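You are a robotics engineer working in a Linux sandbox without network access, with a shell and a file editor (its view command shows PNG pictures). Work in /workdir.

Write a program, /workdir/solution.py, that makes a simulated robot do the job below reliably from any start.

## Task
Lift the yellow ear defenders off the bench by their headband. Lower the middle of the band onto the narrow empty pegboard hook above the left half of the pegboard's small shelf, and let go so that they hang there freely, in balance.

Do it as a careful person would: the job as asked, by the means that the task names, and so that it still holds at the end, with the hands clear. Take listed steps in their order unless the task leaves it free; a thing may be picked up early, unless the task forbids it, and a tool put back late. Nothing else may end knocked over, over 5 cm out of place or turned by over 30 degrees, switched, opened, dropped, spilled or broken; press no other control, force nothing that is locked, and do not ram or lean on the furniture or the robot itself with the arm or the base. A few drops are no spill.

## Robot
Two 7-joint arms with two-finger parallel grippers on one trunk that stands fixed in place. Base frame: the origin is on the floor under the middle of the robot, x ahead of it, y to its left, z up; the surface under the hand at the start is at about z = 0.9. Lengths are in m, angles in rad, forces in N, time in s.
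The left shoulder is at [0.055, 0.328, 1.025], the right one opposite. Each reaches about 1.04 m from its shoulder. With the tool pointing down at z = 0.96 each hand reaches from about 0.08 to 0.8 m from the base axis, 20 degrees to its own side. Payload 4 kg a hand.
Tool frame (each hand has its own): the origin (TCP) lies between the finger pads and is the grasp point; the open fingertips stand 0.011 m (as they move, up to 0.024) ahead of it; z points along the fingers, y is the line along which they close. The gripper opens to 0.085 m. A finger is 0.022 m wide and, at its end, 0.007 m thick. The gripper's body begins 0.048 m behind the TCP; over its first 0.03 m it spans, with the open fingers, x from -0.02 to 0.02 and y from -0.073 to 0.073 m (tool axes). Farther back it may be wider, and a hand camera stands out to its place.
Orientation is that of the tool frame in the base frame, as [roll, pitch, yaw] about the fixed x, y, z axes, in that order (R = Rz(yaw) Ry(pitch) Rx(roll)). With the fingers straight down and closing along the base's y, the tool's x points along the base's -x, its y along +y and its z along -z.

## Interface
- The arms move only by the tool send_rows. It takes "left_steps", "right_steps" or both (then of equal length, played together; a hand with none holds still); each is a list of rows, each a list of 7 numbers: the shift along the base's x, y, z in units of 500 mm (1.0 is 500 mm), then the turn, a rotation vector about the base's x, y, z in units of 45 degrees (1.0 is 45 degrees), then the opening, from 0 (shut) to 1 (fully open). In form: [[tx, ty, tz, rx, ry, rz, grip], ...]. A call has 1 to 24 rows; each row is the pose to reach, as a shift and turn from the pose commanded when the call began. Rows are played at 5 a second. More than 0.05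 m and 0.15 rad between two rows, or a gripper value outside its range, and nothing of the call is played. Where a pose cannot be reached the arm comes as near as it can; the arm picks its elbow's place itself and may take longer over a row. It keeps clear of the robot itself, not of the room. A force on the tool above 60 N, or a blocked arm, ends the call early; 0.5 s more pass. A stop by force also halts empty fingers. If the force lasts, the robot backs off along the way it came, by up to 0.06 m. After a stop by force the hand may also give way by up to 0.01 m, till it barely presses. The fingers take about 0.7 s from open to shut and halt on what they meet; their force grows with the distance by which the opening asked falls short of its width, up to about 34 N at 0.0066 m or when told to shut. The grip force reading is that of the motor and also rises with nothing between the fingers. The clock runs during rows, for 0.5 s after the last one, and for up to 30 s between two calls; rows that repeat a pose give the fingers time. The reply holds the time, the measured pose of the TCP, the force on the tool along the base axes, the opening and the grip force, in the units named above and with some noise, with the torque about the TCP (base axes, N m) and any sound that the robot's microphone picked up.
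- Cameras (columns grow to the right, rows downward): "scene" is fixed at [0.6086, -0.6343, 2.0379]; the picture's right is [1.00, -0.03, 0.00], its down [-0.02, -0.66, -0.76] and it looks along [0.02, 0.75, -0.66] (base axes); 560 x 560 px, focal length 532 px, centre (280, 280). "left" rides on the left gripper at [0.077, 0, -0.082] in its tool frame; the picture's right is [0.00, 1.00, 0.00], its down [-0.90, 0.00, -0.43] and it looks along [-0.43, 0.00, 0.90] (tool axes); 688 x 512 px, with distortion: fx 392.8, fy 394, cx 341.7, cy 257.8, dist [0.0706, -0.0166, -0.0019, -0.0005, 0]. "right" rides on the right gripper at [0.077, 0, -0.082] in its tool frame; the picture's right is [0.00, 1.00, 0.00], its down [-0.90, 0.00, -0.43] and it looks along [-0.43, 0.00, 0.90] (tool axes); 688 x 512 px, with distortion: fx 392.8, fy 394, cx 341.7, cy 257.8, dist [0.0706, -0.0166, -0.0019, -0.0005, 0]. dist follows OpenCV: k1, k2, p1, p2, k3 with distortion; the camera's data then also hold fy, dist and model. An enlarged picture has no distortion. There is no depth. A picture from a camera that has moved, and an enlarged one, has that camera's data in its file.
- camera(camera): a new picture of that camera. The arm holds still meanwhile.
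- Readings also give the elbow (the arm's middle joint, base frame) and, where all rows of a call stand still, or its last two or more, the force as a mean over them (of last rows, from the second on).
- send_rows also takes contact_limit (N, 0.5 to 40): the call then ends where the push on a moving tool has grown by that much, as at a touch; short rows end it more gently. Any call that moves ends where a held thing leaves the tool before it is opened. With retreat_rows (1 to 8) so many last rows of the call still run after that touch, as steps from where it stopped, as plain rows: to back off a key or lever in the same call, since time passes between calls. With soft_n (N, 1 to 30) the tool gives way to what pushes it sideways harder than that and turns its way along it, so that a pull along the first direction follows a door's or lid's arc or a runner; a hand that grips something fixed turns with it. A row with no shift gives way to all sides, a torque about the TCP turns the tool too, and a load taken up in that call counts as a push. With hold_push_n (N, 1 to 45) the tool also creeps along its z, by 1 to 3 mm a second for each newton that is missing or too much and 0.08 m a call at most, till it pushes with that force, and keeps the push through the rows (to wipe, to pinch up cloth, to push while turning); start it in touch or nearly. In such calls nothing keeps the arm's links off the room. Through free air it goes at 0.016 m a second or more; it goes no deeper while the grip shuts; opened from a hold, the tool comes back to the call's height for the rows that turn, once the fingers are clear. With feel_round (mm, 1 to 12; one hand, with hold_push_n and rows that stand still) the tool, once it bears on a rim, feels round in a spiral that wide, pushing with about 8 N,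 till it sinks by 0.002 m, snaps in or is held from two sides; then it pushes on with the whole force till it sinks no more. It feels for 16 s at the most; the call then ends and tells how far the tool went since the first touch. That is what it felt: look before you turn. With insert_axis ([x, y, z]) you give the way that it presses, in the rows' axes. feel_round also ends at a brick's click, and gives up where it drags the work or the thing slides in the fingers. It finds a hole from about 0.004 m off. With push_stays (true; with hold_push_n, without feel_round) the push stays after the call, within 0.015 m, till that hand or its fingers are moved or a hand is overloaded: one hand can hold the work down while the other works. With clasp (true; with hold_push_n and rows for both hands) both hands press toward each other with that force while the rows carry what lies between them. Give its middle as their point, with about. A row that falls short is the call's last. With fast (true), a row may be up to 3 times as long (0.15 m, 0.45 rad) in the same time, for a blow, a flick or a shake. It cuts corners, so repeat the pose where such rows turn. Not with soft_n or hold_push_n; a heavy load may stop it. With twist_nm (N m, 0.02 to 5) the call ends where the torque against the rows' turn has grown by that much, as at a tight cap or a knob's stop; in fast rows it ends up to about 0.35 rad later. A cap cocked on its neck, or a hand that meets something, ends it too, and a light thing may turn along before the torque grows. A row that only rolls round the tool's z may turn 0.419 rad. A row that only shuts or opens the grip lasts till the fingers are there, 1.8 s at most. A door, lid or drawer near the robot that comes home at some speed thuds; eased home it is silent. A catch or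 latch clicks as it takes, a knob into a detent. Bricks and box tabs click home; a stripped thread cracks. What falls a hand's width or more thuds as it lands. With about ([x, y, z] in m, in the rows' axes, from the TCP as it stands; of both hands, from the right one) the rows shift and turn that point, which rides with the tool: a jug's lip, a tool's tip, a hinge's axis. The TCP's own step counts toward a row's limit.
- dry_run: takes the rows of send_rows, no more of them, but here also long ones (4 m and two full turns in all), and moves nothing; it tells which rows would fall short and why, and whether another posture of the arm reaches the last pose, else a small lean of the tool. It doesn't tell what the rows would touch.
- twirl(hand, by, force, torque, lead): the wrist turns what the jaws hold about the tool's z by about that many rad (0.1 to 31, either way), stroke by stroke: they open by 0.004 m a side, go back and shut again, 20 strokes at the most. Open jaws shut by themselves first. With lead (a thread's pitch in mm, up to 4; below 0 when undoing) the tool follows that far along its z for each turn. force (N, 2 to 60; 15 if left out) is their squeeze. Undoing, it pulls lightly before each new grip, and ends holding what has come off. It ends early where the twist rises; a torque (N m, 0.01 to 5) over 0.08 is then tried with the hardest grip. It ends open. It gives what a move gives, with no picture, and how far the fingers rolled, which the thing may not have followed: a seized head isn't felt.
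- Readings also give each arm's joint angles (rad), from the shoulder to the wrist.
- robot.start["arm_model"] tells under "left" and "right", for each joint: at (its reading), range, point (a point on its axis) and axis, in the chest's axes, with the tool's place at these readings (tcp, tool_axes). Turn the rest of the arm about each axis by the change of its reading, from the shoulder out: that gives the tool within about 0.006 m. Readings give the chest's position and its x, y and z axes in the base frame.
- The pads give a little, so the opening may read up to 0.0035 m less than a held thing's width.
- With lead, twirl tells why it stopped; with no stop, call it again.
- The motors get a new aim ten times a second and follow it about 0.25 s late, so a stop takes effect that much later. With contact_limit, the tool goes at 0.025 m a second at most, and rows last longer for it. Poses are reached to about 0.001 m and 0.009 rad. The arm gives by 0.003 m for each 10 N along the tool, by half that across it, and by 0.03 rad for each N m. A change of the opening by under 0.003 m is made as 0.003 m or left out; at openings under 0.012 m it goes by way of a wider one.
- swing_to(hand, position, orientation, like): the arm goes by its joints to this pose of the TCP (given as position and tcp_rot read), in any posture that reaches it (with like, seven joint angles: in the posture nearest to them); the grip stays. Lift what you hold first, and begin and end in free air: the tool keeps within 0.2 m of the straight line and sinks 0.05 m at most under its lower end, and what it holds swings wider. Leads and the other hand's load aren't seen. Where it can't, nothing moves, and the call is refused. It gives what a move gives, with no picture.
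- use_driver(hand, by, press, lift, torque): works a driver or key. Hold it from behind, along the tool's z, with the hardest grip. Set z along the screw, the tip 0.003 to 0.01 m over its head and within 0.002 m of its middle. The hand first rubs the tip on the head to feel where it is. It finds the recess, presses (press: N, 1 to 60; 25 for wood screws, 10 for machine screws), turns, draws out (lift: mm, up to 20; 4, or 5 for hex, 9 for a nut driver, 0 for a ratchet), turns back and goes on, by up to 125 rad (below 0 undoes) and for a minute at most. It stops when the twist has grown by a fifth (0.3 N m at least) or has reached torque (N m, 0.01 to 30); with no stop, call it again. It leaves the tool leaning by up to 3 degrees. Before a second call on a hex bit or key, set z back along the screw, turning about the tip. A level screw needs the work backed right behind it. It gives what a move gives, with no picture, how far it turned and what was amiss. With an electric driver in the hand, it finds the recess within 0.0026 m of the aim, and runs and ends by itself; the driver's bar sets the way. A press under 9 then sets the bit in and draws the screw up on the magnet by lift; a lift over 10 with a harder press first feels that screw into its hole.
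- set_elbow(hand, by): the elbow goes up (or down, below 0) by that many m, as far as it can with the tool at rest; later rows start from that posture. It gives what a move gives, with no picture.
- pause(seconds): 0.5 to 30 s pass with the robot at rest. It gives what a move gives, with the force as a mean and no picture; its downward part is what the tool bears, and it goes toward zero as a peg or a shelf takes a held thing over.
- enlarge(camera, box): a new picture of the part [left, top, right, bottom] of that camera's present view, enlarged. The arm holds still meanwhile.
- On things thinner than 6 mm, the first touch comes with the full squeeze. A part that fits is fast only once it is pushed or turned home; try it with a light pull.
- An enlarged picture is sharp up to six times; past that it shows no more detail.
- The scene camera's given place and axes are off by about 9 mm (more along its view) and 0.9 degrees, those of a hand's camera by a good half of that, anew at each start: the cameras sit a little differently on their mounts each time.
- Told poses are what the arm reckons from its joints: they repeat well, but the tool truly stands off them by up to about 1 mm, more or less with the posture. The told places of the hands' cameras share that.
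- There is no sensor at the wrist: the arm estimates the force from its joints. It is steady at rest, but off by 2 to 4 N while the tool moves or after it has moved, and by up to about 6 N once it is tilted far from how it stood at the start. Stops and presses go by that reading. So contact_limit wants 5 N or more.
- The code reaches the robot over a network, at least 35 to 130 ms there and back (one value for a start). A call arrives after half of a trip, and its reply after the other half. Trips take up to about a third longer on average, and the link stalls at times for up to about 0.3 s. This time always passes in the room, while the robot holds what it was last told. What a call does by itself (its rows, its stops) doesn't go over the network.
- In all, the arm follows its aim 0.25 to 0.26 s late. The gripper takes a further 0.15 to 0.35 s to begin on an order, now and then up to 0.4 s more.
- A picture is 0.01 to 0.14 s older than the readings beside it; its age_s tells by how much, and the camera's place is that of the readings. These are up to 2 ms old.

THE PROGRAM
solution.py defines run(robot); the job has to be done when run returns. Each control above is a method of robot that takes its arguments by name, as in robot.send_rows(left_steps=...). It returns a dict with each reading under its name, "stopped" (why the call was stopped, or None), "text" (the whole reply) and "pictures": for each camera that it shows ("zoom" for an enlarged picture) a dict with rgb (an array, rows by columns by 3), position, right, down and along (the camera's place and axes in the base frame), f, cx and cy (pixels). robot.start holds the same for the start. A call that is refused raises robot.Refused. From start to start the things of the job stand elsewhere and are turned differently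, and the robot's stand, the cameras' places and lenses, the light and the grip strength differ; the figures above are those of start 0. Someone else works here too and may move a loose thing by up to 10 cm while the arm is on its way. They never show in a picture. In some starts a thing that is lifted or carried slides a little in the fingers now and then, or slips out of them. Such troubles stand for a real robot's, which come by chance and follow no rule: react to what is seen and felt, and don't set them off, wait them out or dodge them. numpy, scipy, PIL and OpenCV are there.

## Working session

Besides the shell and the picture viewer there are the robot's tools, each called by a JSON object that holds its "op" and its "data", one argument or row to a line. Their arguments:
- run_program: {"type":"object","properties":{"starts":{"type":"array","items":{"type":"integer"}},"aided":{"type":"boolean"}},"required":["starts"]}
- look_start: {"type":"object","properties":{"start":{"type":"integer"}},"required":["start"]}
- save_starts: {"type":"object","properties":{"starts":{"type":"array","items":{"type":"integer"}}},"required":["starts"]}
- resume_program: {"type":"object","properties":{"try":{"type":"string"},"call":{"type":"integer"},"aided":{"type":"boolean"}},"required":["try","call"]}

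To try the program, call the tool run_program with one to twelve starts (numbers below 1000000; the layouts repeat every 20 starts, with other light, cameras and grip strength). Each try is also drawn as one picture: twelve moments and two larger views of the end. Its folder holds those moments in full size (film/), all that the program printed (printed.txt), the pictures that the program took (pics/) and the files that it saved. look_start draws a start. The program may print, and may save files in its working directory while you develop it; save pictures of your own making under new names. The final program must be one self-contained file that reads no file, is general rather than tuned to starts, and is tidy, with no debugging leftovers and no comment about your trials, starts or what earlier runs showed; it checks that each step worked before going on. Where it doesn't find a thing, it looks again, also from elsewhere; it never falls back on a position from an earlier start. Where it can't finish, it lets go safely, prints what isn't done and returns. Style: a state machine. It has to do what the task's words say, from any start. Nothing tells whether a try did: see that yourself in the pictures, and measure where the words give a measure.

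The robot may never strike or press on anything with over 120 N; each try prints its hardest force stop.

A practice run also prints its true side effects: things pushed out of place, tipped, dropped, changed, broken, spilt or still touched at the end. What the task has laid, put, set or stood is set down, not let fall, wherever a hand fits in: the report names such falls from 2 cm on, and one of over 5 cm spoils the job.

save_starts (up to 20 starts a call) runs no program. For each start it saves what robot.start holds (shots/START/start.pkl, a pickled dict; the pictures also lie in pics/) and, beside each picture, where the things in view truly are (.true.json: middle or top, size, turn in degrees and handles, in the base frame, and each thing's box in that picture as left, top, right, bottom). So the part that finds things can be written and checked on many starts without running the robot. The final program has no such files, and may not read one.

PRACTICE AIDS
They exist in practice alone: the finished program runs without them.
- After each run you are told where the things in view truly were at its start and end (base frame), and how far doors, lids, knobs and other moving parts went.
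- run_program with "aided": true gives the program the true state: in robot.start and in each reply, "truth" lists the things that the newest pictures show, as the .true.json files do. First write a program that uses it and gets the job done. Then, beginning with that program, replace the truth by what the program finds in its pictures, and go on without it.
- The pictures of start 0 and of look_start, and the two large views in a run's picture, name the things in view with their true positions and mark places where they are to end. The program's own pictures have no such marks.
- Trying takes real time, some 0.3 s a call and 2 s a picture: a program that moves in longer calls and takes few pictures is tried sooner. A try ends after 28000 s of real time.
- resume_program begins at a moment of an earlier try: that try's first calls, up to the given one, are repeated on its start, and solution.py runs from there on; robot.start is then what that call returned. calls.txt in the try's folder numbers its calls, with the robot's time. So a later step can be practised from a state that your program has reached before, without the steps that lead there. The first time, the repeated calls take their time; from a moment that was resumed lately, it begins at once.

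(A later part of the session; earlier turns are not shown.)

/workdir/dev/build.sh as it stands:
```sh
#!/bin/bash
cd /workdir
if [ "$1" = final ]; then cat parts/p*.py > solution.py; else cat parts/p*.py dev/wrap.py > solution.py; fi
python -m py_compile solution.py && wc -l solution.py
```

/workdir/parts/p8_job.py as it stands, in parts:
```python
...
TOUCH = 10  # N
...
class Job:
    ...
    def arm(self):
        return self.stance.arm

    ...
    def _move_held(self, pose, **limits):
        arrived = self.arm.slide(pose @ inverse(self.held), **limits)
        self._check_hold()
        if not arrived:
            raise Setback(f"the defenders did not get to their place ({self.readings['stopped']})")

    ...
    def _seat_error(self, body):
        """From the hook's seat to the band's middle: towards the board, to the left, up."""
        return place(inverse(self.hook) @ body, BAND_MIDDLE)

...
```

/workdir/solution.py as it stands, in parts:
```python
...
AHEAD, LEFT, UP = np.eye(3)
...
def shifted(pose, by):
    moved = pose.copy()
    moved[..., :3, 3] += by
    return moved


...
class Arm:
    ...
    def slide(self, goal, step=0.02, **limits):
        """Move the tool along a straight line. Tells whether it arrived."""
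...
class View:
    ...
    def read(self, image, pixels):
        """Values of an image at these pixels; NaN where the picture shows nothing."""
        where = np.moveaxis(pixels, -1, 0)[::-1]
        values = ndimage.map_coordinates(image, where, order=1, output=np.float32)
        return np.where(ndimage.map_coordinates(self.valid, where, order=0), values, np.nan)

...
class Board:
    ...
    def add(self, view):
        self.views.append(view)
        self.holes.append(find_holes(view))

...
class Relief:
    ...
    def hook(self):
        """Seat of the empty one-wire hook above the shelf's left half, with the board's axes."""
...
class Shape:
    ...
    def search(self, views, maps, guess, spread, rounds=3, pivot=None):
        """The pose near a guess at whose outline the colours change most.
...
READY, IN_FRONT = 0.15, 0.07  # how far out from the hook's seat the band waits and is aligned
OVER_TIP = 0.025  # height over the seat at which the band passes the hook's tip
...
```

View /workdir/m0.png

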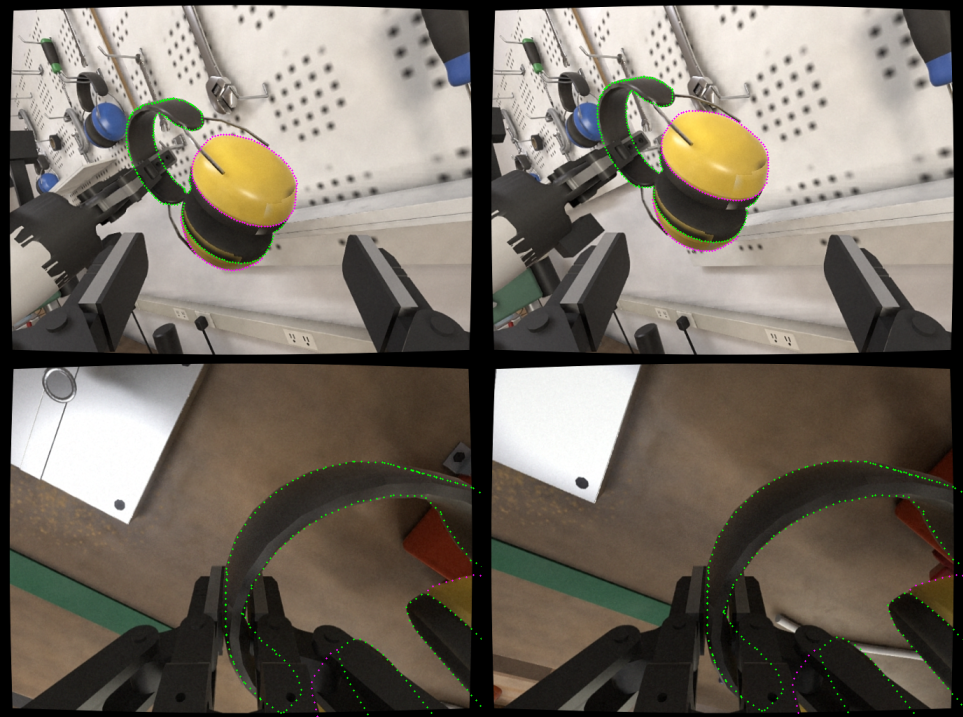

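```bash
cd /workdir && dev/build.sh final && python - <<'E'
import ast,re
src=open('/workdir/solution.py').read(); t=ast.parse(src)
defs=set()
for n in ast.walk(t):
    if isinstance(n,(ast.FunctionDef,ast.ClassDef)): defs.add(n.name)
    elif isinstance(n,ast.Name) and isinstance(n.ctx,ast.Store): defs.add(n.id)
    elif isinstance(n,ast.Attribute) and isinstance(n.ctx,ast.Store): defs.add(n.attr)
    elif isinstance(n,(ast.Import,ast.ImportFrom)): defs|={a.asname or a.name for a in n.names}
    elif isinstance(n,ast.arg): defs.add(n.arg)
used={n.id for n in ast.walk(t) if isinstance(n,ast.Name) and isinstance(n.ctx,ast.Load)}|{n.attr for n in ast.walk(t) if isinstance(n,ast.Attribute) and isinstance(n.ctx,ast.Load)}
print('unused',sorted(defs-used))
for i,l in enumerate(src.split('\n'),1):
    if len(l)>116: print(i,len(l),l)
print([l for l in src.split('\n') if re.search(r'trial|truth|start \d|runs?/|open\(|pickle|debug|aided',l)])
E
sed -n '/^class Job/,$p' solution.py | sed -n 1,50p; sed -n '/def set_down/,/states: at the hook/p;/states: trouble/,$p' solution.py
```

```text
1623 solution.py
unused ['_']
1567 120             self.outcome = f"Done: the defenders hang on the hook, {1000 * abs(error[1]):.1f} mm off the band's middle."
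[]
class Job:
    """A state machine. Each state returns the next one, or raises Setback."""

    def __init__(self, robot):
        self.robot = robot
        self.readings = {key: value for key, value in robot.start.items() if key != "pictures"}
        self.room = Room()
        self.arms = {name: Arm(robot, name, self.readings, self.room) for name in ("left", "right")}
        self.left, self.right = self.arms.values()
        self.left.other, self.right.other = self.right, self.left
        self.cameras = {name: Camera(name) for name in self.arms}
        self.board = self.hook = self.planner = None
        self.stance = None  # the grip that is being taken or held
        self.to_hang = False  # whether that grip is for the hook, or only to move them
        self.held = None  # the defenders' pose in the tool frame, while they are held
        self.tries_with_grip = 0
        self.at_hook = False
        self.visits, self.setbacks = Counter(), Counter()
        self.outcome = "Not done: the ear defenders are not hanging on the hook."

    def run(self):
        state = self.survey_board
        while state:
            if self.visits[state.__name__] >= MOST_VISITS:
                state = self.give_up
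            self.visits[state.__name__] += 1
            try:
                state = state()
            except (Setback, self.robot.Refused) as trouble:
                print(f"{state.__name__}: {trouble}")
                self.setbacks[state.__name__] += 1
                state = self._after_setback(state)
        print(self.outcome)

    def _after_setback(self, state):
        if state == self.give_up:
            return self.give_up if self.setbacks["give_up"] < 3 else None
        if sum(self.setbacks.values()) >= MOST_SETBACKS:
            return self.give_up
        if state in (self.reach_for_band, self.grasp):
            self.planner.missed.append(self.stance.body @ self.stance.grip)
        if state == self.survey_hook:
            return self.survey_board
        return state if state in (self.survey_board, self.survey_bench) else self.recover

    # ---- helpers

    @property
    def arm(self):
        return self.stance.arm
    def set_down(self):
        """Lay them on a bare spot, turned to suit the grip for the hook; failing that, where they lay."""
        stances = self.planner.for_setting_down(self.arm, self.held)
        index = self.arm.try_swing([stance.lifted for stance in stances], self._check_hold)
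        if index is None:
            self.arm.swing([self.stance.lifted], self._check_hold)
        body = self.stance.body if index is None else stances[index].body
        planned = self.held
        self._measure_held([self._view(self.arm)])
        if apart(planned, self.held)[1] > 0.2:
            raise Setback("the defenders have turned in the fingers")
        self._move_held(shifted(body, 0.04 * UP), step=0.012)
        self.arm.slide(shifted(body, -0.003 * UP) @ inverse(self.held), contact_limit=6)
        self._check_hold()
        stopped_short = apart(self.arm.tool @ self.held, body)[0] > 0.012
        if stopped_short and self.setbacks["set_down"] + self.setbacks["give_up"] < 2:
            raise Setback("the defenders did not come down to the bench")
        self._let_go(HOVER)
        self.room.defenders = body
        return self.choose_grip

    # ---- states: at the hook
    # ---- states: trouble

    def _leave_hook(self):
        """Take the held defenders up over the hook's tip, and out."""
        body = self.arm.aim @ self.held
        error = self._seat_error(body)
        body = shifted(body, (OVER_TIP - error[2]) * UP)
        self._move_held(body, contact_limit=2 * TOUCH)
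        self._move_held(shifted(body, -(READY + error[0]) * self.hook[:3, 0]), contact_limit=2 * TOUCH)
        self.at_hook = False

    def recover(self):
        """Get the hand into free air, and go on from where the defenders are."""
        if self.stance is None:
            return self.survey_bench
        self.arm.wait(1)
        if self._still_holding():
            if self.at_hook:
                self._leave_hook()
            elif height_over_bench(moved_spheres(self.arm.tool, self.arm.load)) < LIFT / 2:
                self.arm.slide(shifted(self.arm.aim, LIFT / 2 * UP), contact_limit=2 * TOUCH)
            self.tries_with_grip += 1
            return self.carry if self.to_hang and self.tries_with_grip < 3 else self.set_down
        self._forget_load()
        if self.at_hook:
            self._let_go(0.1 if self._seat_error(self.arm.tool)[0] > -0.1 else 0)
            return self.inspect
        self._let_go(np.clip(BENCH_Z + 0.13 - self.arm.tool[2, 3], 0, HOVER))
        return self.survey_bench

    def give_up(self):
        """Leave the defenders on the bench, if they are held, and the hand open and clear."""
        self.recover()
        if self.held is not None:
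            self.set_down()
        return None


def run(robot):
    Job(robot).run()
```

```bash
cd /workdir && python - <<'E'
def sub(path, old, new):
    s=open(path).read(); assert s.count(old)==1,(path,old,s.count(old)); open(path,'w').write(s.replace(old,new))
P='parts/p8_job.py'
sub(P,'''        body = self.arm.aim @ self.held
        error = self._seat_error(body)
        body = shifted(body, (OVER_TIP - error[2]) * UP)
        self._move_held(body, contact_limit=2 * TOUCH)
        self._move_held(shifted(body, -(READY + error[0]) * self.hook[:3, 0]), contact_limit=2 * TOUCH)
''','''        error = self._seat_error(self.arm.aim @ self.held)
        self.arm.slide(shifted(self.arm.aim, (OVER_TIP - error[2]) * UP), contact_limit=2 * TOUCH)
        out = -(READY + error[0]) * self.hook[:3, 0]
        self._move_held(shifted(self.arm.aim @ self.held, out), contact_limit=2 * TOUCH)
''')
sub(P,'''f"Done: the defenders hang on the hook, {1000 * abs(error[1]):.1f} mm off the band's middle."''','''f"Done: the defenders hang {1000 * abs(error[1]):.1f} mm off the band's middle."''')
E
dev/build.sh final && md5sum solution.py
```

```text
1622 solution.py
9e8a158494b2f65a410eb21343a3fedd  solution.py
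```

{"op": "run_program", "data": {
  "starts": [40,41,42,43,44,45,46,47,48,49]
}}

```text
start 40: the program ran to its end; ended at 316 s after 161 calls; force stops 0; side effects: none; picture: runs/014_start40/film.png
truly, at the start (base frame, m): ear defenders middle [0.587, -0.041, 0.941], turned 102.0 degrees; bottom second west pegboard hook top [0.828, 0.064, 1.603], turned -90.0 degrees; copper rivet middle [0.351, 0.322, 0.908], turned 90.0 degrees; copper rivet middle [0.35, 0.361, 0.908], turned 90.0 degrees; parts tray middle [0.33, 0.32, 0.909], turned -90.0 degrees; copper rivet middle [0.351, 0.28, 0.908], turned 90.0 degrees; rope length middle [0.43, -0.32, 0.905]; copper rivet middle [0.309, 0.318, 0.908], turned 90.0 degrees; copper rivet middle [0.309, 0.361, 0.908], turned 90.0 degrees; copper rivet middle [0.308, 0.281, 0.908], turned 90.0 degrees; rope length middle [0.29, -0.32, 0.905]; rivet press ram middle [0.55, 0.16, 1.079], slid to -0.0 (shut 0.0, open 0.066); rope end sealer power switch middle [0.57, -0.212, 0.945], turned to -0.0 degrees (shut 0.0, open 90.0); salt-crusted hinge middle [0.37, 0.54, 0.914], turned -90.0 degrees; rivet press lever middle [0.605, 0.16, 1.263], turned to -0.0 degrees (shut 0.0, open 76.0); leather strap middle [0.255, 0.07, 0.902], turned -92.0 degrees
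truly, at the end (base frame, m): ear defenders middle [0.82, 0.065, 1.517], turned -90.0 degrees; bottom second west pegboard hook top [0.828, 0.064, 1.603], turned -90.0 degrees; adjustable spanner middle [0.864, 0.139, 1.707], turned -175.0 degrees; cross screwdriver middle [0.831, -0.165, 1.51], turned -42.0 degrees; rivet press lever middle [0.605, 0.16, 1.263], turned to -0.0 degrees (shut 0.0, open 76.0); spanner middle [0.86, 0.319, 1.722], turned 168.0 degrees; ratchet middle [0.863, -0.241, 1.713], turned -180.0 degrees
truly, parts that move: rivet press ram slides from 0 (shut) to 66 (open) mm: -0 at the start, -0 to -0 on the way, -0 at the end; rope end sealer power switch turns from 0 (shut) to 90 (open) degrees: -0 at the start, -0 to -0 on the way, -0 at the end; rivet press lever turns from 0 (shut) to 76 (open) degrees: -0 at the start, -0 to -0 on the way, -0 at the end; frame bench fourth drawer slides from 0 (shut) to 320 (open) mm: 0 at the start, 0 to 0 on the way, 0 at the end; ultrasonic cleaner start button slides from 0 (shut) to 4 (open) mm: -0 at the start, -0 to -0 on the way, -0 at the end
reach_for_band: the defenders are no longer where they lay
lift: the defenders are not in the hand
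Done: the defenders hang 1.2 mm off the band's middle.

start 41: the program ran to its end; ended at 230 s after 121 calls; force stops 0; side effects: none; picture: runs/014_start41/film.png
truly, at the start (base frame, m): ear defenders middle [0.67, -0.054, 0.941], turned 80.0 degrees; bottom second west pegboard hook top [0.828, 0.064, 1.603], turned -90.0 degrees; copper rivet middle [0.351, 0.322, 0.908], turned 90.0 degrees; copper rivet middle [0.35, 0.361, 0.908], turned 90.0 degrees; parts tray middle [0.33, 0.32, 0.909], turned -90.0 degrees; copper rivet middle [0.351, 0.28, 0.908], turned 90.0 degrees; rope length middle [0.43, -0.32, 0.905]; copper rivet middle [0.309, 0.318, 0.908], turned 90.0 degrees; copper rivet middle [0.309, 0.361, 0.908], turned 90.0 degrees; copper rivet middle [0.308, 0.281, 0.908], turned 90.0 degrees; rope length middle [0.29, -0.32, 0.905]; rivet press ram middle [0.55, 0.16, 1.079], slid to -0.0 (shut 0.0, open 0.066); rope end sealer power switch middle [0.57, -0.212, 0.945], turned to -0.0 degrees (shut 0.0, open 90.0); salt-crusted hinge middle [0.37, 0.54, 0.914], turned -90.0 degrees; rivet press lever middle [0.605, 0.16, 1.263], turned to -0.0 degrees (shut 0.0, open 76.0); leather strap middle [0.443, 0.07, 0.902], turned -92.0 degrees
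truly, at the end (base frame, m): ear defenders middle [0.82, 0.065, 1.517], turned -90.0 degrees; bottom second west pegboard hook top [0.828, 0.064, 1.603], turned -90.0 degrees; adjustable spanner middle [0.864, 0.139, 1.707], turned -175.0 degrees; rivet press lever middle [0.605, 0.16, 1.263], turned to -0.0 degrees (shut 0.0, open 76.0); cross screwdriver middle [0.831, -0.165, 1.51], turned -42.0 degrees; spanner middle [0.86, 0.319, 1.722], turned 168.0 degrees; ratchet middle [0.863, -0.241, 1.713], turned -180.0 degrees
truly, parts that move: rivet press ram slides from 0 (shut) to 66 (open) mm: -0 at the start, -0 to -0 on the way, -0 at the end; rope end sealer power switch turns from 0 (shut) to 90 (open) degrees: -0 at the start, -0 to -0 on the way, -0 at the end; rivet press lever turns from 0 (shut) to 76 (open) degrees: -0 at the start, -0 to -0 on the way, -0 at the end; bench vice jaw slides from -20 (shut) to 31 (open) mm: -0 at the start, -0 to -0 on the way, -0 at the end
reach_for_band: the defenders are no longer where they lay
Done: the defenders hang 0.2 mm off the band's middle.

start 42: the program ran to its end; ended at 191 s after 101 calls; force stops 0; side effects: none; picture: runs/014_start42/film.png
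truly, at the start (base frame, m): ear defenders middle [0.637, -0.034, 0.941], turned -139.0 degrees; bottom second west pegboard hook top [0.828, 0.064, 1.603], turned -90.0 degrees; copper rivet middle [0.351, 0.322, 0.908], turned 90.0 degrees; copper rivet middle [0.35, 0.361, 0.908], turned 90.0 degrees; parts tray middle [0.33, 0.32, 0.909], turned -90.0 degrees; copper rivet middle [0.351, 0.28, 0.908], turned 90.0 degrees; rope length middle [0.43, -0.32, 0.905]; copper rivet middle [0.309, 0.318, 0.908], turned 90.0 degrees; copper rivet middle [0.309, 0.361, 0.908], turned 90.0 degrees; copper rivet middle [0.308, 0.281, 0.908], turned 90.0 degrees; rope length middle [0.29, -0.32, 0.905]; rivet press ram middle [0.55, 0.16, 1.079], slid to -0.0 (shut 0.0, open 0.066); rope end sealer power switch middle [0.57, -0.212, 0.945], turned to -0.0 degrees (shut 0.0, open 90.0); salt-crusted hinge middle [0.37, 0.54, 0.914], turned -90.0 degrees; rivet press lever middle [0.605, 0.16, 1.263], turned to -0.0 degrees (shut 0.0, open 76.0); leather strap middle [0.328, 0.07, 0.902], turned -92.0 degrees
truly, at the end (base frame, m): ear defenders middle [0.821, 0.065, 1.517], turned -90.0 degrees; bottom second west pegboard hook top [0.828, 0.064, 1.603], turned -90.0 degrees; adjustable spanner middle [0.864, 0.139, 1.707], turned -175.0 degrees; cross screwdriver middle [0.831, -0.165, 1.51], turned -42.0 degrees; rivet press lever middle [0.605, 0.16, 1.263], turned to -0.0 degrees (shut 0.0, open 76.0); spanner middle [0.86, 0.319, 1.722], turned 168.0 degrees; ratchet middle [0.863, -0.241, 1.713], turned -180.0 degrees
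truly, parts that move: rivet press ram slides from 0 (shut) to 66 (open) mm: -0 at the start, -0 to -0 on the way, -0 at the end; rope end sealer power switch turns from 0 (shut) to 90 (open) degrees: -0 at the start, -0 to -0 on the way, -0 at the end; rivet press lever turns from 0 (shut) to 76 (open) degrees: -0 at the start, -0 to -0 on the way, -0 at the end; ultrasonic cleaner lid turns from 0 (shut) to 100 (open) degrees: -0 at the start, -0 to -0 on the way, -0 at the end
Done: the defenders hang 0.4 mm off the band's middle.

start 43: the program ran to its end; ended at 201 s after 109 calls; force stops 0; side effects: none; picture: runs/014_start43/film.png
truly, at the start (base frame, m): ear defenders middle [0.591, -0.067, 0.941], turned 55.0 degrees; bottom second west pegboard hook top [0.828, 0.064, 1.603], turned -90.0 degrees; copper rivet middle [0.351, 0.322, 0.908], turned 90.0 degrees; copper rivet middle [0.35, 0.361, 0.908], turned 90.0 degrees; parts tray middle [0.33, 0.32, 0.909], turned -90.0 degrees; copper rivet middle [0.351, 0.28, 0.908], turned 90.0 degrees; rope length middle [0.43, -0.32, 0.905]; copper rivet middle [0.309, 0.318, 0.908], turned 90.0 degrees; copper rivet middle [0.309, 0.361, 0.908], turned 90.0 degrees; copper rivet middle [0.308, 0.281, 0.908], turned 90.0 degrees; rope length middle [0.29, -0.32, 0.905]; rivet press ram middle [0.55, 0.16, 1.079], slid to -0.0 (shut 0.0, open 0.066); rope end sealer power switch middle [0.57, -0.212, 0.945], turned to -0.0 degrees (shut 0.0, open 90.0); salt-crusted hinge middle [0.37, 0.54, 0.914], turned -90.0 degrees; rivet press lever middle [0.605, 0.16, 1.263], turned to -0.0 degrees (shut 0.0, open 76.0); leather strap middle [0.334, 0.07, 0.902], turned -92.0 degrees
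truly, at the end (base frame, m): ear defenders middle [0.82, 0.064, 1.517], turned -89.0 degrees; bottom second west pegboard hook top [0.828, 0.064, 1.603], turned -90.0 degrees; adjustable spanner middle [0.864, 0.139, 1.707], turned -175.0 degrees; cross screwdriver middle [0.831, -0.165, 1.51], turned -42.0 degrees; spanner middle [0.86, 0.319, 1.722], turned 168.0 degrees; rivet press lever middle [0.605, 0.16, 1.263], turned to -0.0 degrees (shut 0.0, open 76.0); ratchet middle [0.863, -0.241, 1.713], turned -180.0 degrees
truly, parts that move: rivet press ram slides from 0 (shut) to 66 (open) mm: -0 at the start, -0 to -0 on the way, -0 at the end; rope end sealer power switch turns from 0 (shut) to 90 (open) degrees: -0 at the start, -0 to -0 on the way, -0 at the end; rivet press lever turns from 0 (shut) to 76 (open) degrees: -0 at the start, -0 to -0 on the way, -0 at the end; frame bench fourth drawer slides from 0 (shut) to 320 (open) mm: 0 at the start, 0 to 0 on the way, 0 at the end; bench vice jaw slides from -20 (shut) to 31 (open) mm: -0 at the start, -0 to -0 on the way, -0 at the end
lift: the defenders are not in the hand
Done: the defenders hang 0.5 mm off the band's middle.

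start 44: the program ran to its end; ended at 162 s after 86 calls; force stops 0; side effects: none; picture: runs/014_start44/film.png
truly, at the start (base frame, m): ear defenders middle [0.636, -0.03, 0.941], turned -135.0 degrees; bottom second west pegboard hook top [0.828, 0.064, 1.603], turned -90.0 degrees; copper rivet middle [0.351, 0.322, 0.908], turned 90.0 degrees; copper rivet middle [0.35, 0.361, 0.908], turned 90.0 degrees; parts tray middle [0.33, 0.32, 0.909], turned -90.0 degrees; copper rivet middle [0.351, 0.28, 0.908], turned 90.0 degrees; rope length middle [0.43, -0.32, 0.905]; copper rivet middle [0.309, 0.318, 0.908], turned 90.0 degrees; copper rivet middle [0.309, 0.361, 0.908], turned 90.0 degrees; copper rivet middle [0.308, 0.281, 0.908], turned 90.0 degrees; rope length middle [0.29, -0.32, 0.905]; rivet press ram middle [0.55, 0.16, 1.079], slid to -0.0 (shut 0.0, open 0.066); rope end sealer power switch middle [0.57, -0.212, 0.945], turned to -0.0 degrees (shut 0.0, open 90.0); salt-crusted hinge middle [0.37, 0.54, 0.914], turned -90.0 degrees; rivet press lever middle [0.605, 0.16, 1.263], turned to -0.0 degrees (shut 0.0, open 76.0); leather strap middle [0.391, 0.07, 0.902], turned -92.0 degrees
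truly, at the end (base frame, m): ear defenders middle [0.818, 0.065, 1.517], turned -89.0 degrees; bottom second west pegboard hook top [0.828, 0.064, 1.603], turned -90.0 degrees; adjustable spanner middle [0.864, 0.139, 1.707], turned -175.0 degrees; rivet press lever middle [0.605, 0.16, 1.263], turned to -0.0 degrees (shut 0.0, open 76.0); cross screwdriver middle [0.831, -0.165, 1.51], turned -42.0 degrees; spanner middle [0.86, 0.319, 1.722], turned 168.0 degrees; ratchet middle [0.863, -0.241, 1.713], turned -180.0 degrees
truly, parts that move: rivet press ram slides from 0 (shut) to 66 (open) mm: -0 at the start, -0 to -0 on the way, -0 at the end; rope end sealer power switch turns from 0 (shut) to 90 (open) degrees: -0 at the start, -0 to -0 on the way, -0 at the end; rivet press lever turns from 0 (shut) to 76 (open) degrees: -0 at the start, -0 to -0 on the way, -0 at the end; bench vice jaw slides from -20 (shut) to 31 (open) mm: -0 at the start, -0 to -0 on the way, -0 at the end
Done: the defenders hang 0.1 mm off the band's middle.

start 45: the program ran to its end; ended at 149 s after 86 calls; force stops 0; side effects: none; picture: runs/014_start45/film.png
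truly, at the start (base frame, m): ear defenders middle [0.666, -0.003, 0.941], turned -13.0 degrees; bottom second west pegboard hook top [0.828, 0.064, 1.603], turned -90.0 degrees; copper rivet middle [0.351, 0.322, 0.908], turned 90.0 degrees; copper rivet middle [0.35, 0.361, 0.908], turned 90.0 degrees; parts tray middle [0.33, 0.32, 0.909], turned -90.0 degrees; copper rivet middle [0.351, 0.28, 0.908], turned 90.0 degrees; rope length middle [0.43, -0.32, 0.905]; copper rivet middle [0.309, 0.318, 0.908], turned 90.0 degrees; copper rivet middle [0.309, 0.361, 0.908], turned 90.0 degrees; copper rivet middle [0.308, 0.281, 0.908], turned 90.0 degrees; rope length middle [0.29, -0.32, 0.905]; rivet press ram middle [0.55, 0.16, 1.079], slid to -0.0 (shut 0.0, open 0.066); rope end sealer power switch middle [0.57, -0.212, 0.945], turned to -0.0 degrees (shut 0.0, open 90.0); salt-crusted hinge middle [0.37, 0.54, 0.914], turned -90.0 degrees; leather strap middle [0.29, 0.127, 0.902], turned -92.0 degrees; rivet press lever middle [0.605, 0.16, 1.263], turned to -0.0 degrees (shut 0.0, open 76.0)
truly, at the end (base frame, m): ear defenders middle [0.818, 0.065, 1.517], turned -89.0 degrees; bottom second west pegboard hook top [0.828, 0.064, 1.603], turned -90.0 degrees; adjustable spanner middle [0.864, 0.139, 1.707], turned -175.0 degrees; rivet press lever middle [0.605, 0.16, 1.263], turned to -0.0 degrees (shut 0.0, open 76.0); cross screwdriver middle [0.831, -0.165, 1.51], turned -42.0 degrees; spanner middle [0.86, 0.319, 1.722], turned 168.0 degrees; ratchet middle [0.863, -0.241, 1.713], turned -180.0 degrees
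truly, parts that move: rivet press ram slides from 0 (shut) to 66 (open) mm: -0 at the start, -0 to -0 on the way, -0 at the end; rope end sealer power switch turns from 0 (shut) to 90 (open) degrees: -0 at the start, -0 to -0 on the way, -0 at the end; rivet press lever turns from 0 (shut) to 76 (open) degrees: -0 at the start, -0 to -0 on the way, -0 at the end; ultrasonic cleaner lid turns from 0 (shut) to 100 (open) degrees: -0 at the start, -0 to -0 on the way, -0 at the end
Done: the defenders hang 1.4 mm off the band's middle.

start 46: the program ran to its end; ended at 182 s after 93 calls; force stops 0; side effects: none; picture: runs/014_start46/film.png
truly, at the start (base frame, m): ear defenders middle [0.602, 0.022, 0.941], turned 179.0 degrees; bottom second west pegboard hook top [0.828, 0.114, 1.603], turned -90.0 degrees; rivet press ram middle [0.55, 0.21, 1.079], slid to -0.0 (shut 0.0, open 0.066); copper rivet middle [0.351, 0.33, 0.908], turned 90.0 degrees; copper rivet middle [0.351, 0.372, 0.908], turned 90.0 degrees; copper rivet middle [0.308, 0.331, 0.908], turned 90.0 degrees; parts tray middle [0.33, 0.37, 0.909], turned -90.0 degrees; copper rivet middle [0.309, 0.368, 0.908], turned 90.0 degrees; copper rivet middle [0.35, 0.411, 0.908], turned 90.0 degrees; rope length middle [0.43, -0.27, 0.905]; copper rivet middle [0.309, 0.411, 0.908], turned 90.0 degrees; rope length middle [0.29, -0.27, 0.905]; rivet press lever middle [0.605, 0.21, 1.263], turned to -0.0 degrees (shut 0.0, open 76.0); leather strap middle [0.423, 0.12, 0.902], turned -92.0 degrees; rope end sealer power switch middle [0.57, -0.162, 0.945], turned to -0.0 degrees (shut 0.0, open 90.0); ultrasonic cleaner start button middle [0.535, 0.55, 0.95], slid to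 -0.0 (shut 0.0, open 0.004)
truly, at the end (base frame, m): ear defenders middle [0.818, 0.115, 1.517], turned -90.0 degrees; bottom second west pegboard hook top [0.828, 0.114, 1.603], turned -90.0 degrees; adjustable spanner middle [0.864, 0.189, 1.707], turned -175.0 degrees; rivet press lever middle [0.605, 0.21, 1.263], turned to -0.0 degrees (shut 0.0, open 76.0); cross screwdriver middle [0.831, -0.115, 1.51], turned -42.0 degrees; spanner middle [0.86, 0.369, 1.722], turned 168.0 degrees; ratchet middle [0.863, -0.191, 1.713], turned -180.0 degrees; rivet press ram middle [0.55, 0.21, 1.079], slid to -0.0 (shut 0.0, open 0.066)
truly, parts that move: rivet press ram slides from 0 (shut) to 66 (open) mm: -0 at the start, -0 to -0 on the way, -0 at the end; rivet press lever turns from 0 (shut) to 76 (open) degrees: -0 at the start, -0 to -0 on the way, -0 at the end; rope end sealer power switch turns from 0 (shut) to 90 (open) degrees: -0 at the start, -0 to -0 on the way, -0 at the end; ultrasonic cleaner start button slides from 0 (shut) to 4 (open) mm: -0 at the start, -0 to -0 on the way, -0 at the end
Done: the defenders hang 0.2 mm off the band's middle.

start 47: the program ran to its end; ended at 178 s after 87 calls; force stops 0; side effects: none; picture: runs/014_start47/film.png
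truly, at the start (base frame, m): ear defenders middle [0.521, -0.04, 0.941], turned 4.0 degrees; bottom second west pegboard hook top [0.828, 0.064, 1.603], turned -90.0 degrees; copper rivet middle [0.351, 0.322, 0.908], turned 90.0 degrees; copper rivet middle [0.35, 0.361, 0.908], turned 90.0 degrees; parts tray middle [0.33, 0.32, 0.909], turned -90.0 degrees; copper rivet middle [0.351, 0.28, 0.908], turned 90.0 degrees; rope length middle [0.43, -0.32, 0.905]; copper rivet middle [0.309, 0.318, 0.908], turned 90.0 degrees; copper rivet middle [0.309, 0.361, 0.908], turned 90.0 degrees; copper rivet middle [0.308, 0.281, 0.908], turned 90.0 degrees; rope length middle [0.29, -0.32, 0.905]; rivet press ram middle [0.55, 0.16, 1.079], slid to -0.0 (shut 0.0, open 0.066); ultrasonic cleaner start button middle [0.535, 0.5, 0.95], slid to -0.0 (shut 0.0, open 0.004); rope end sealer power switch middle [0.57, -0.212, 0.945], turned to -0.0 degrees (shut 0.0, open 90.0); salt-crusted hinge middle [0.37, 0.54, 0.914], turned -90.0 degrees; rivet press lever middle [0.605, 0.16, 1.263], turned to -0.0 degrees (shut 0.0, open 76.0)
truly, at the end (base frame, m): ear defenders middle [0.819, 0.065, 1.517], turned -90.0 degrees; bottom second west pegboard hook top [0.828, 0.064, 1.603], turned -90.0 degrees; adjustable spanner middle [0.864, 0.139, 1.707], turned -175.0 degrees; rivet press lever middle [0.605, 0.16, 1.263], turned to -0.0 degrees (shut 0.0, open 76.0); cross screwdriver middle [0.831, -0.165, 1.51], turned -42.0 degrees; spanner middle [0.86, 0.319, 1.722], turned 168.0 degrees; ratchet middle [0.863, -0.241, 1.713], turned -180.0 degrees
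truly, parts that move: rivet press ram slides from 0 (shut) to 66 (open) mm: -0 at the start, -0 to -0 on the way, -0 at the end; ultrasonic cleaner start button slides from 0 (shut) to 4 (open) mm: -0 at the start, -0 to -0 on the way, -0 at the end; rope end sealer power switch turns from 0 (shut) to 90 (open) degrees: -0 at the start, -0 to -0 on the way, -0 at the end; rivet press lever turns from 0 (shut) to 76 (open) degrees: -0 at the start, -0 to -0 on the way, -0 at the end; ultrasonic cleaner lid turns from 0 (shut) to 100 (open) degrees: -0 at the start, -0 to -0 on the way, -0 at the end
Done: the defenders hang 0.2 mm off the band's middle.

start 48: the program ran to its end; ended at 192 s after 103 calls; force stops 0; side effects: none; picture: runs/014_start48/film.png
truly, at the start (base frame, m): ear defenders middle [0.585, 0.043, 0.941], turned -49.0 degrees; bottom second west pegboard hook top [0.828, 0.114, 1.603], turned -90.0 degrees; rivet press ram middle [0.55, 0.21, 1.079], slid to -0.0 (shut 0.0, open 0.066); copper rivet middle [0.351, 0.33, 0.908], turned 90.0 degrees; copper rivet middle [0.351, 0.372, 0.908], turned 90.0 degrees; copper rivet middle [0.308, 0.331, 0.908], turned 90.0 degrees; parts tray middle [0.33, 0.37, 0.909], turned -90.0 degrees; copper rivet middle [0.309, 0.368, 0.908], turned 90.0 degrees; copper rivet middle [0.35, 0.411, 0.908], turned 90.0 degrees; rope length middle [0.43, -0.27, 0.905]; copper rivet middle [0.309, 0.411, 0.908], turned 90.0 degrees; rope length middle [0.29, -0.27, 0.905]; rivet press lever middle [0.605, 0.21, 1.263], turned to -0.0 degrees (shut 0.0, open 76.0); leather strap middle [0.361, 0.12, 0.902], turned -92.0 degrees; rope end sealer power switch middle [0.57, -0.162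, 0.945], turned to -0.0 degrees (shut 0.0, open 90.0); ultrasonic cleaner start button middle [0.535, 0.55, 0.95], slid to -0.0 (shut 0.0, open 0.004)
truly, at the end (base frame, m): ear defenders middle [0.82, 0.115, 1.517], turned -90.0 degrees; bottom second west pegboard hook top [0.828, 0.114, 1.603], turned -90.0 degrees; adjustable spanner middle [0.864, 0.189, 1.707], turned -175.0 degrees; cross screwdriver middle [0.831, -0.115, 1.51], turned -42.0 degrees; rivet press lever middle [0.605, 0.21, 1.263], turned to -0.0 degrees (shut 0.0, open 76.0); spanner middle [0.86, 0.369, 1.722], turned 168.0 degrees; ratchet middle [0.863, -0.191, 1.713], turned -180.0 degrees
truly, parts that move: rivet press ram slides from 0 (shut) to 66 (open) mm: -0 at the start, -0 to -0 on the way, -0 at the end; rivet press lever turns from 0 (shut) to 76 (open) degrees: -0 at the start, -0 to -0 on the way, -0 at the end; rope end sealer power switch turns from 0 (shut) to 90 (open) degrees: -0 at the start, -0 to -0 on the way, -0 at the end; ultrasonic cleaner start button slides from 0 (shut) to 4 (open) mm: -0 at the start, -0 to -0 on the way, -0 at the end; ultrasonic cleaner lid turns from 0 (shut) to 100 (open) degrees: -0 at the start, -0 to -0 on the way, -0 at the end
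Done: the defenders hang 0.8 mm off the band's middle.

start 49: the program ran to its end; ended at 156 s after 91 calls; force stops 0; side effects: none; picture: runs/014_start49/film.png
truly, at the start (base frame, m): ear defenders middle [0.593, -0.066, 0.941], turned -99.0 degrees; bottom second west pegboard hook top [0.828, 0.064, 1.603], turned -90.0 degrees; copper rivet middle [0.351, 0.322, 0.908], turned 90.0 degrees; copper rivet middle [0.35, 0.361, 0.908], turned 90.0 degrees; parts tray middle [0.33, 0.32, 0.909], turned -90.0 degrees; copper rivet middle [0.351, 0.28, 0.908], turned 90.0 degrees; rope length middle [0.43, -0.32, 0.905]; copper rivet middle [0.309, 0.318, 0.908], turned 90.0 degrees; copper rivet middle [0.309, 0.361, 0.908], turned 90.0 degrees; copper rivet middle [0.308, 0.281, 0.908], turned 90.0 degrees; rope length middle [0.29, -0.32, 0.905]; rivet press ram middle [0.55, 0.16, 1.079], slid to -0.0 (shut 0.0, open 0.066); rope end sealer power switch middle [0.57, -0.212, 0.945], turned to -0.0 degrees (shut 0.0, open 90.0); salt-crusted hinge middle [0.37, 0.54, 0.914], turned -90.0 degrees; rivet press lever middle [0.605, 0.16, 1.263], turned to -0.0 degrees (shut 0.0, open 76.0); leather strap middle [0.427, 0.07, 0.902], turned -92.0 degrees
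truly, at the end (base frame, m): ear defenders middle [0.819, 0.064, 1.517], turned -89.0 degrees; bottom second west pegboard hook top [0.828, 0.064, 1.603], turned -90.0 degrees; adjustable spanner middle [0.864, 0.139, 1.707], turned -175.0 degrees; rivet press lever middle [0.605, 0.16, 1.263], turned to -0.0 degrees (shut 0.0, open 76.0); cross screwdriver middle [0.831, -0.165, 1.51], turned -42.0 degrees; spanner middle [0.86, 0.319, 1.722], turned 168.0 degrees; ratchet middle [0.863, -0.241, 1.713], turned -180.0 degrees
truly, parts that move: rivet press ram slides from 0 (shut) to 66 (open) mm: -0 at the start, -0 to -0 on the way, -0 at the end; rope end sealer power switch turns from 0 (shut) to 90 (open) degrees: -0 at the start, -0 to -0 on the way, -0 at the end; rivet press lever turns from 0 (shut) to 76 (open) degrees: -0 at the start, -0 to -0 on the way, -0 at the end; ultrasonic cleaner lid turns from 0 (shut) to 100 (open) degrees: -0 at the start, -0 to -0 on the way, -0 at the end
Done: the defenders hang 0.1 mm off the band's middle.
```

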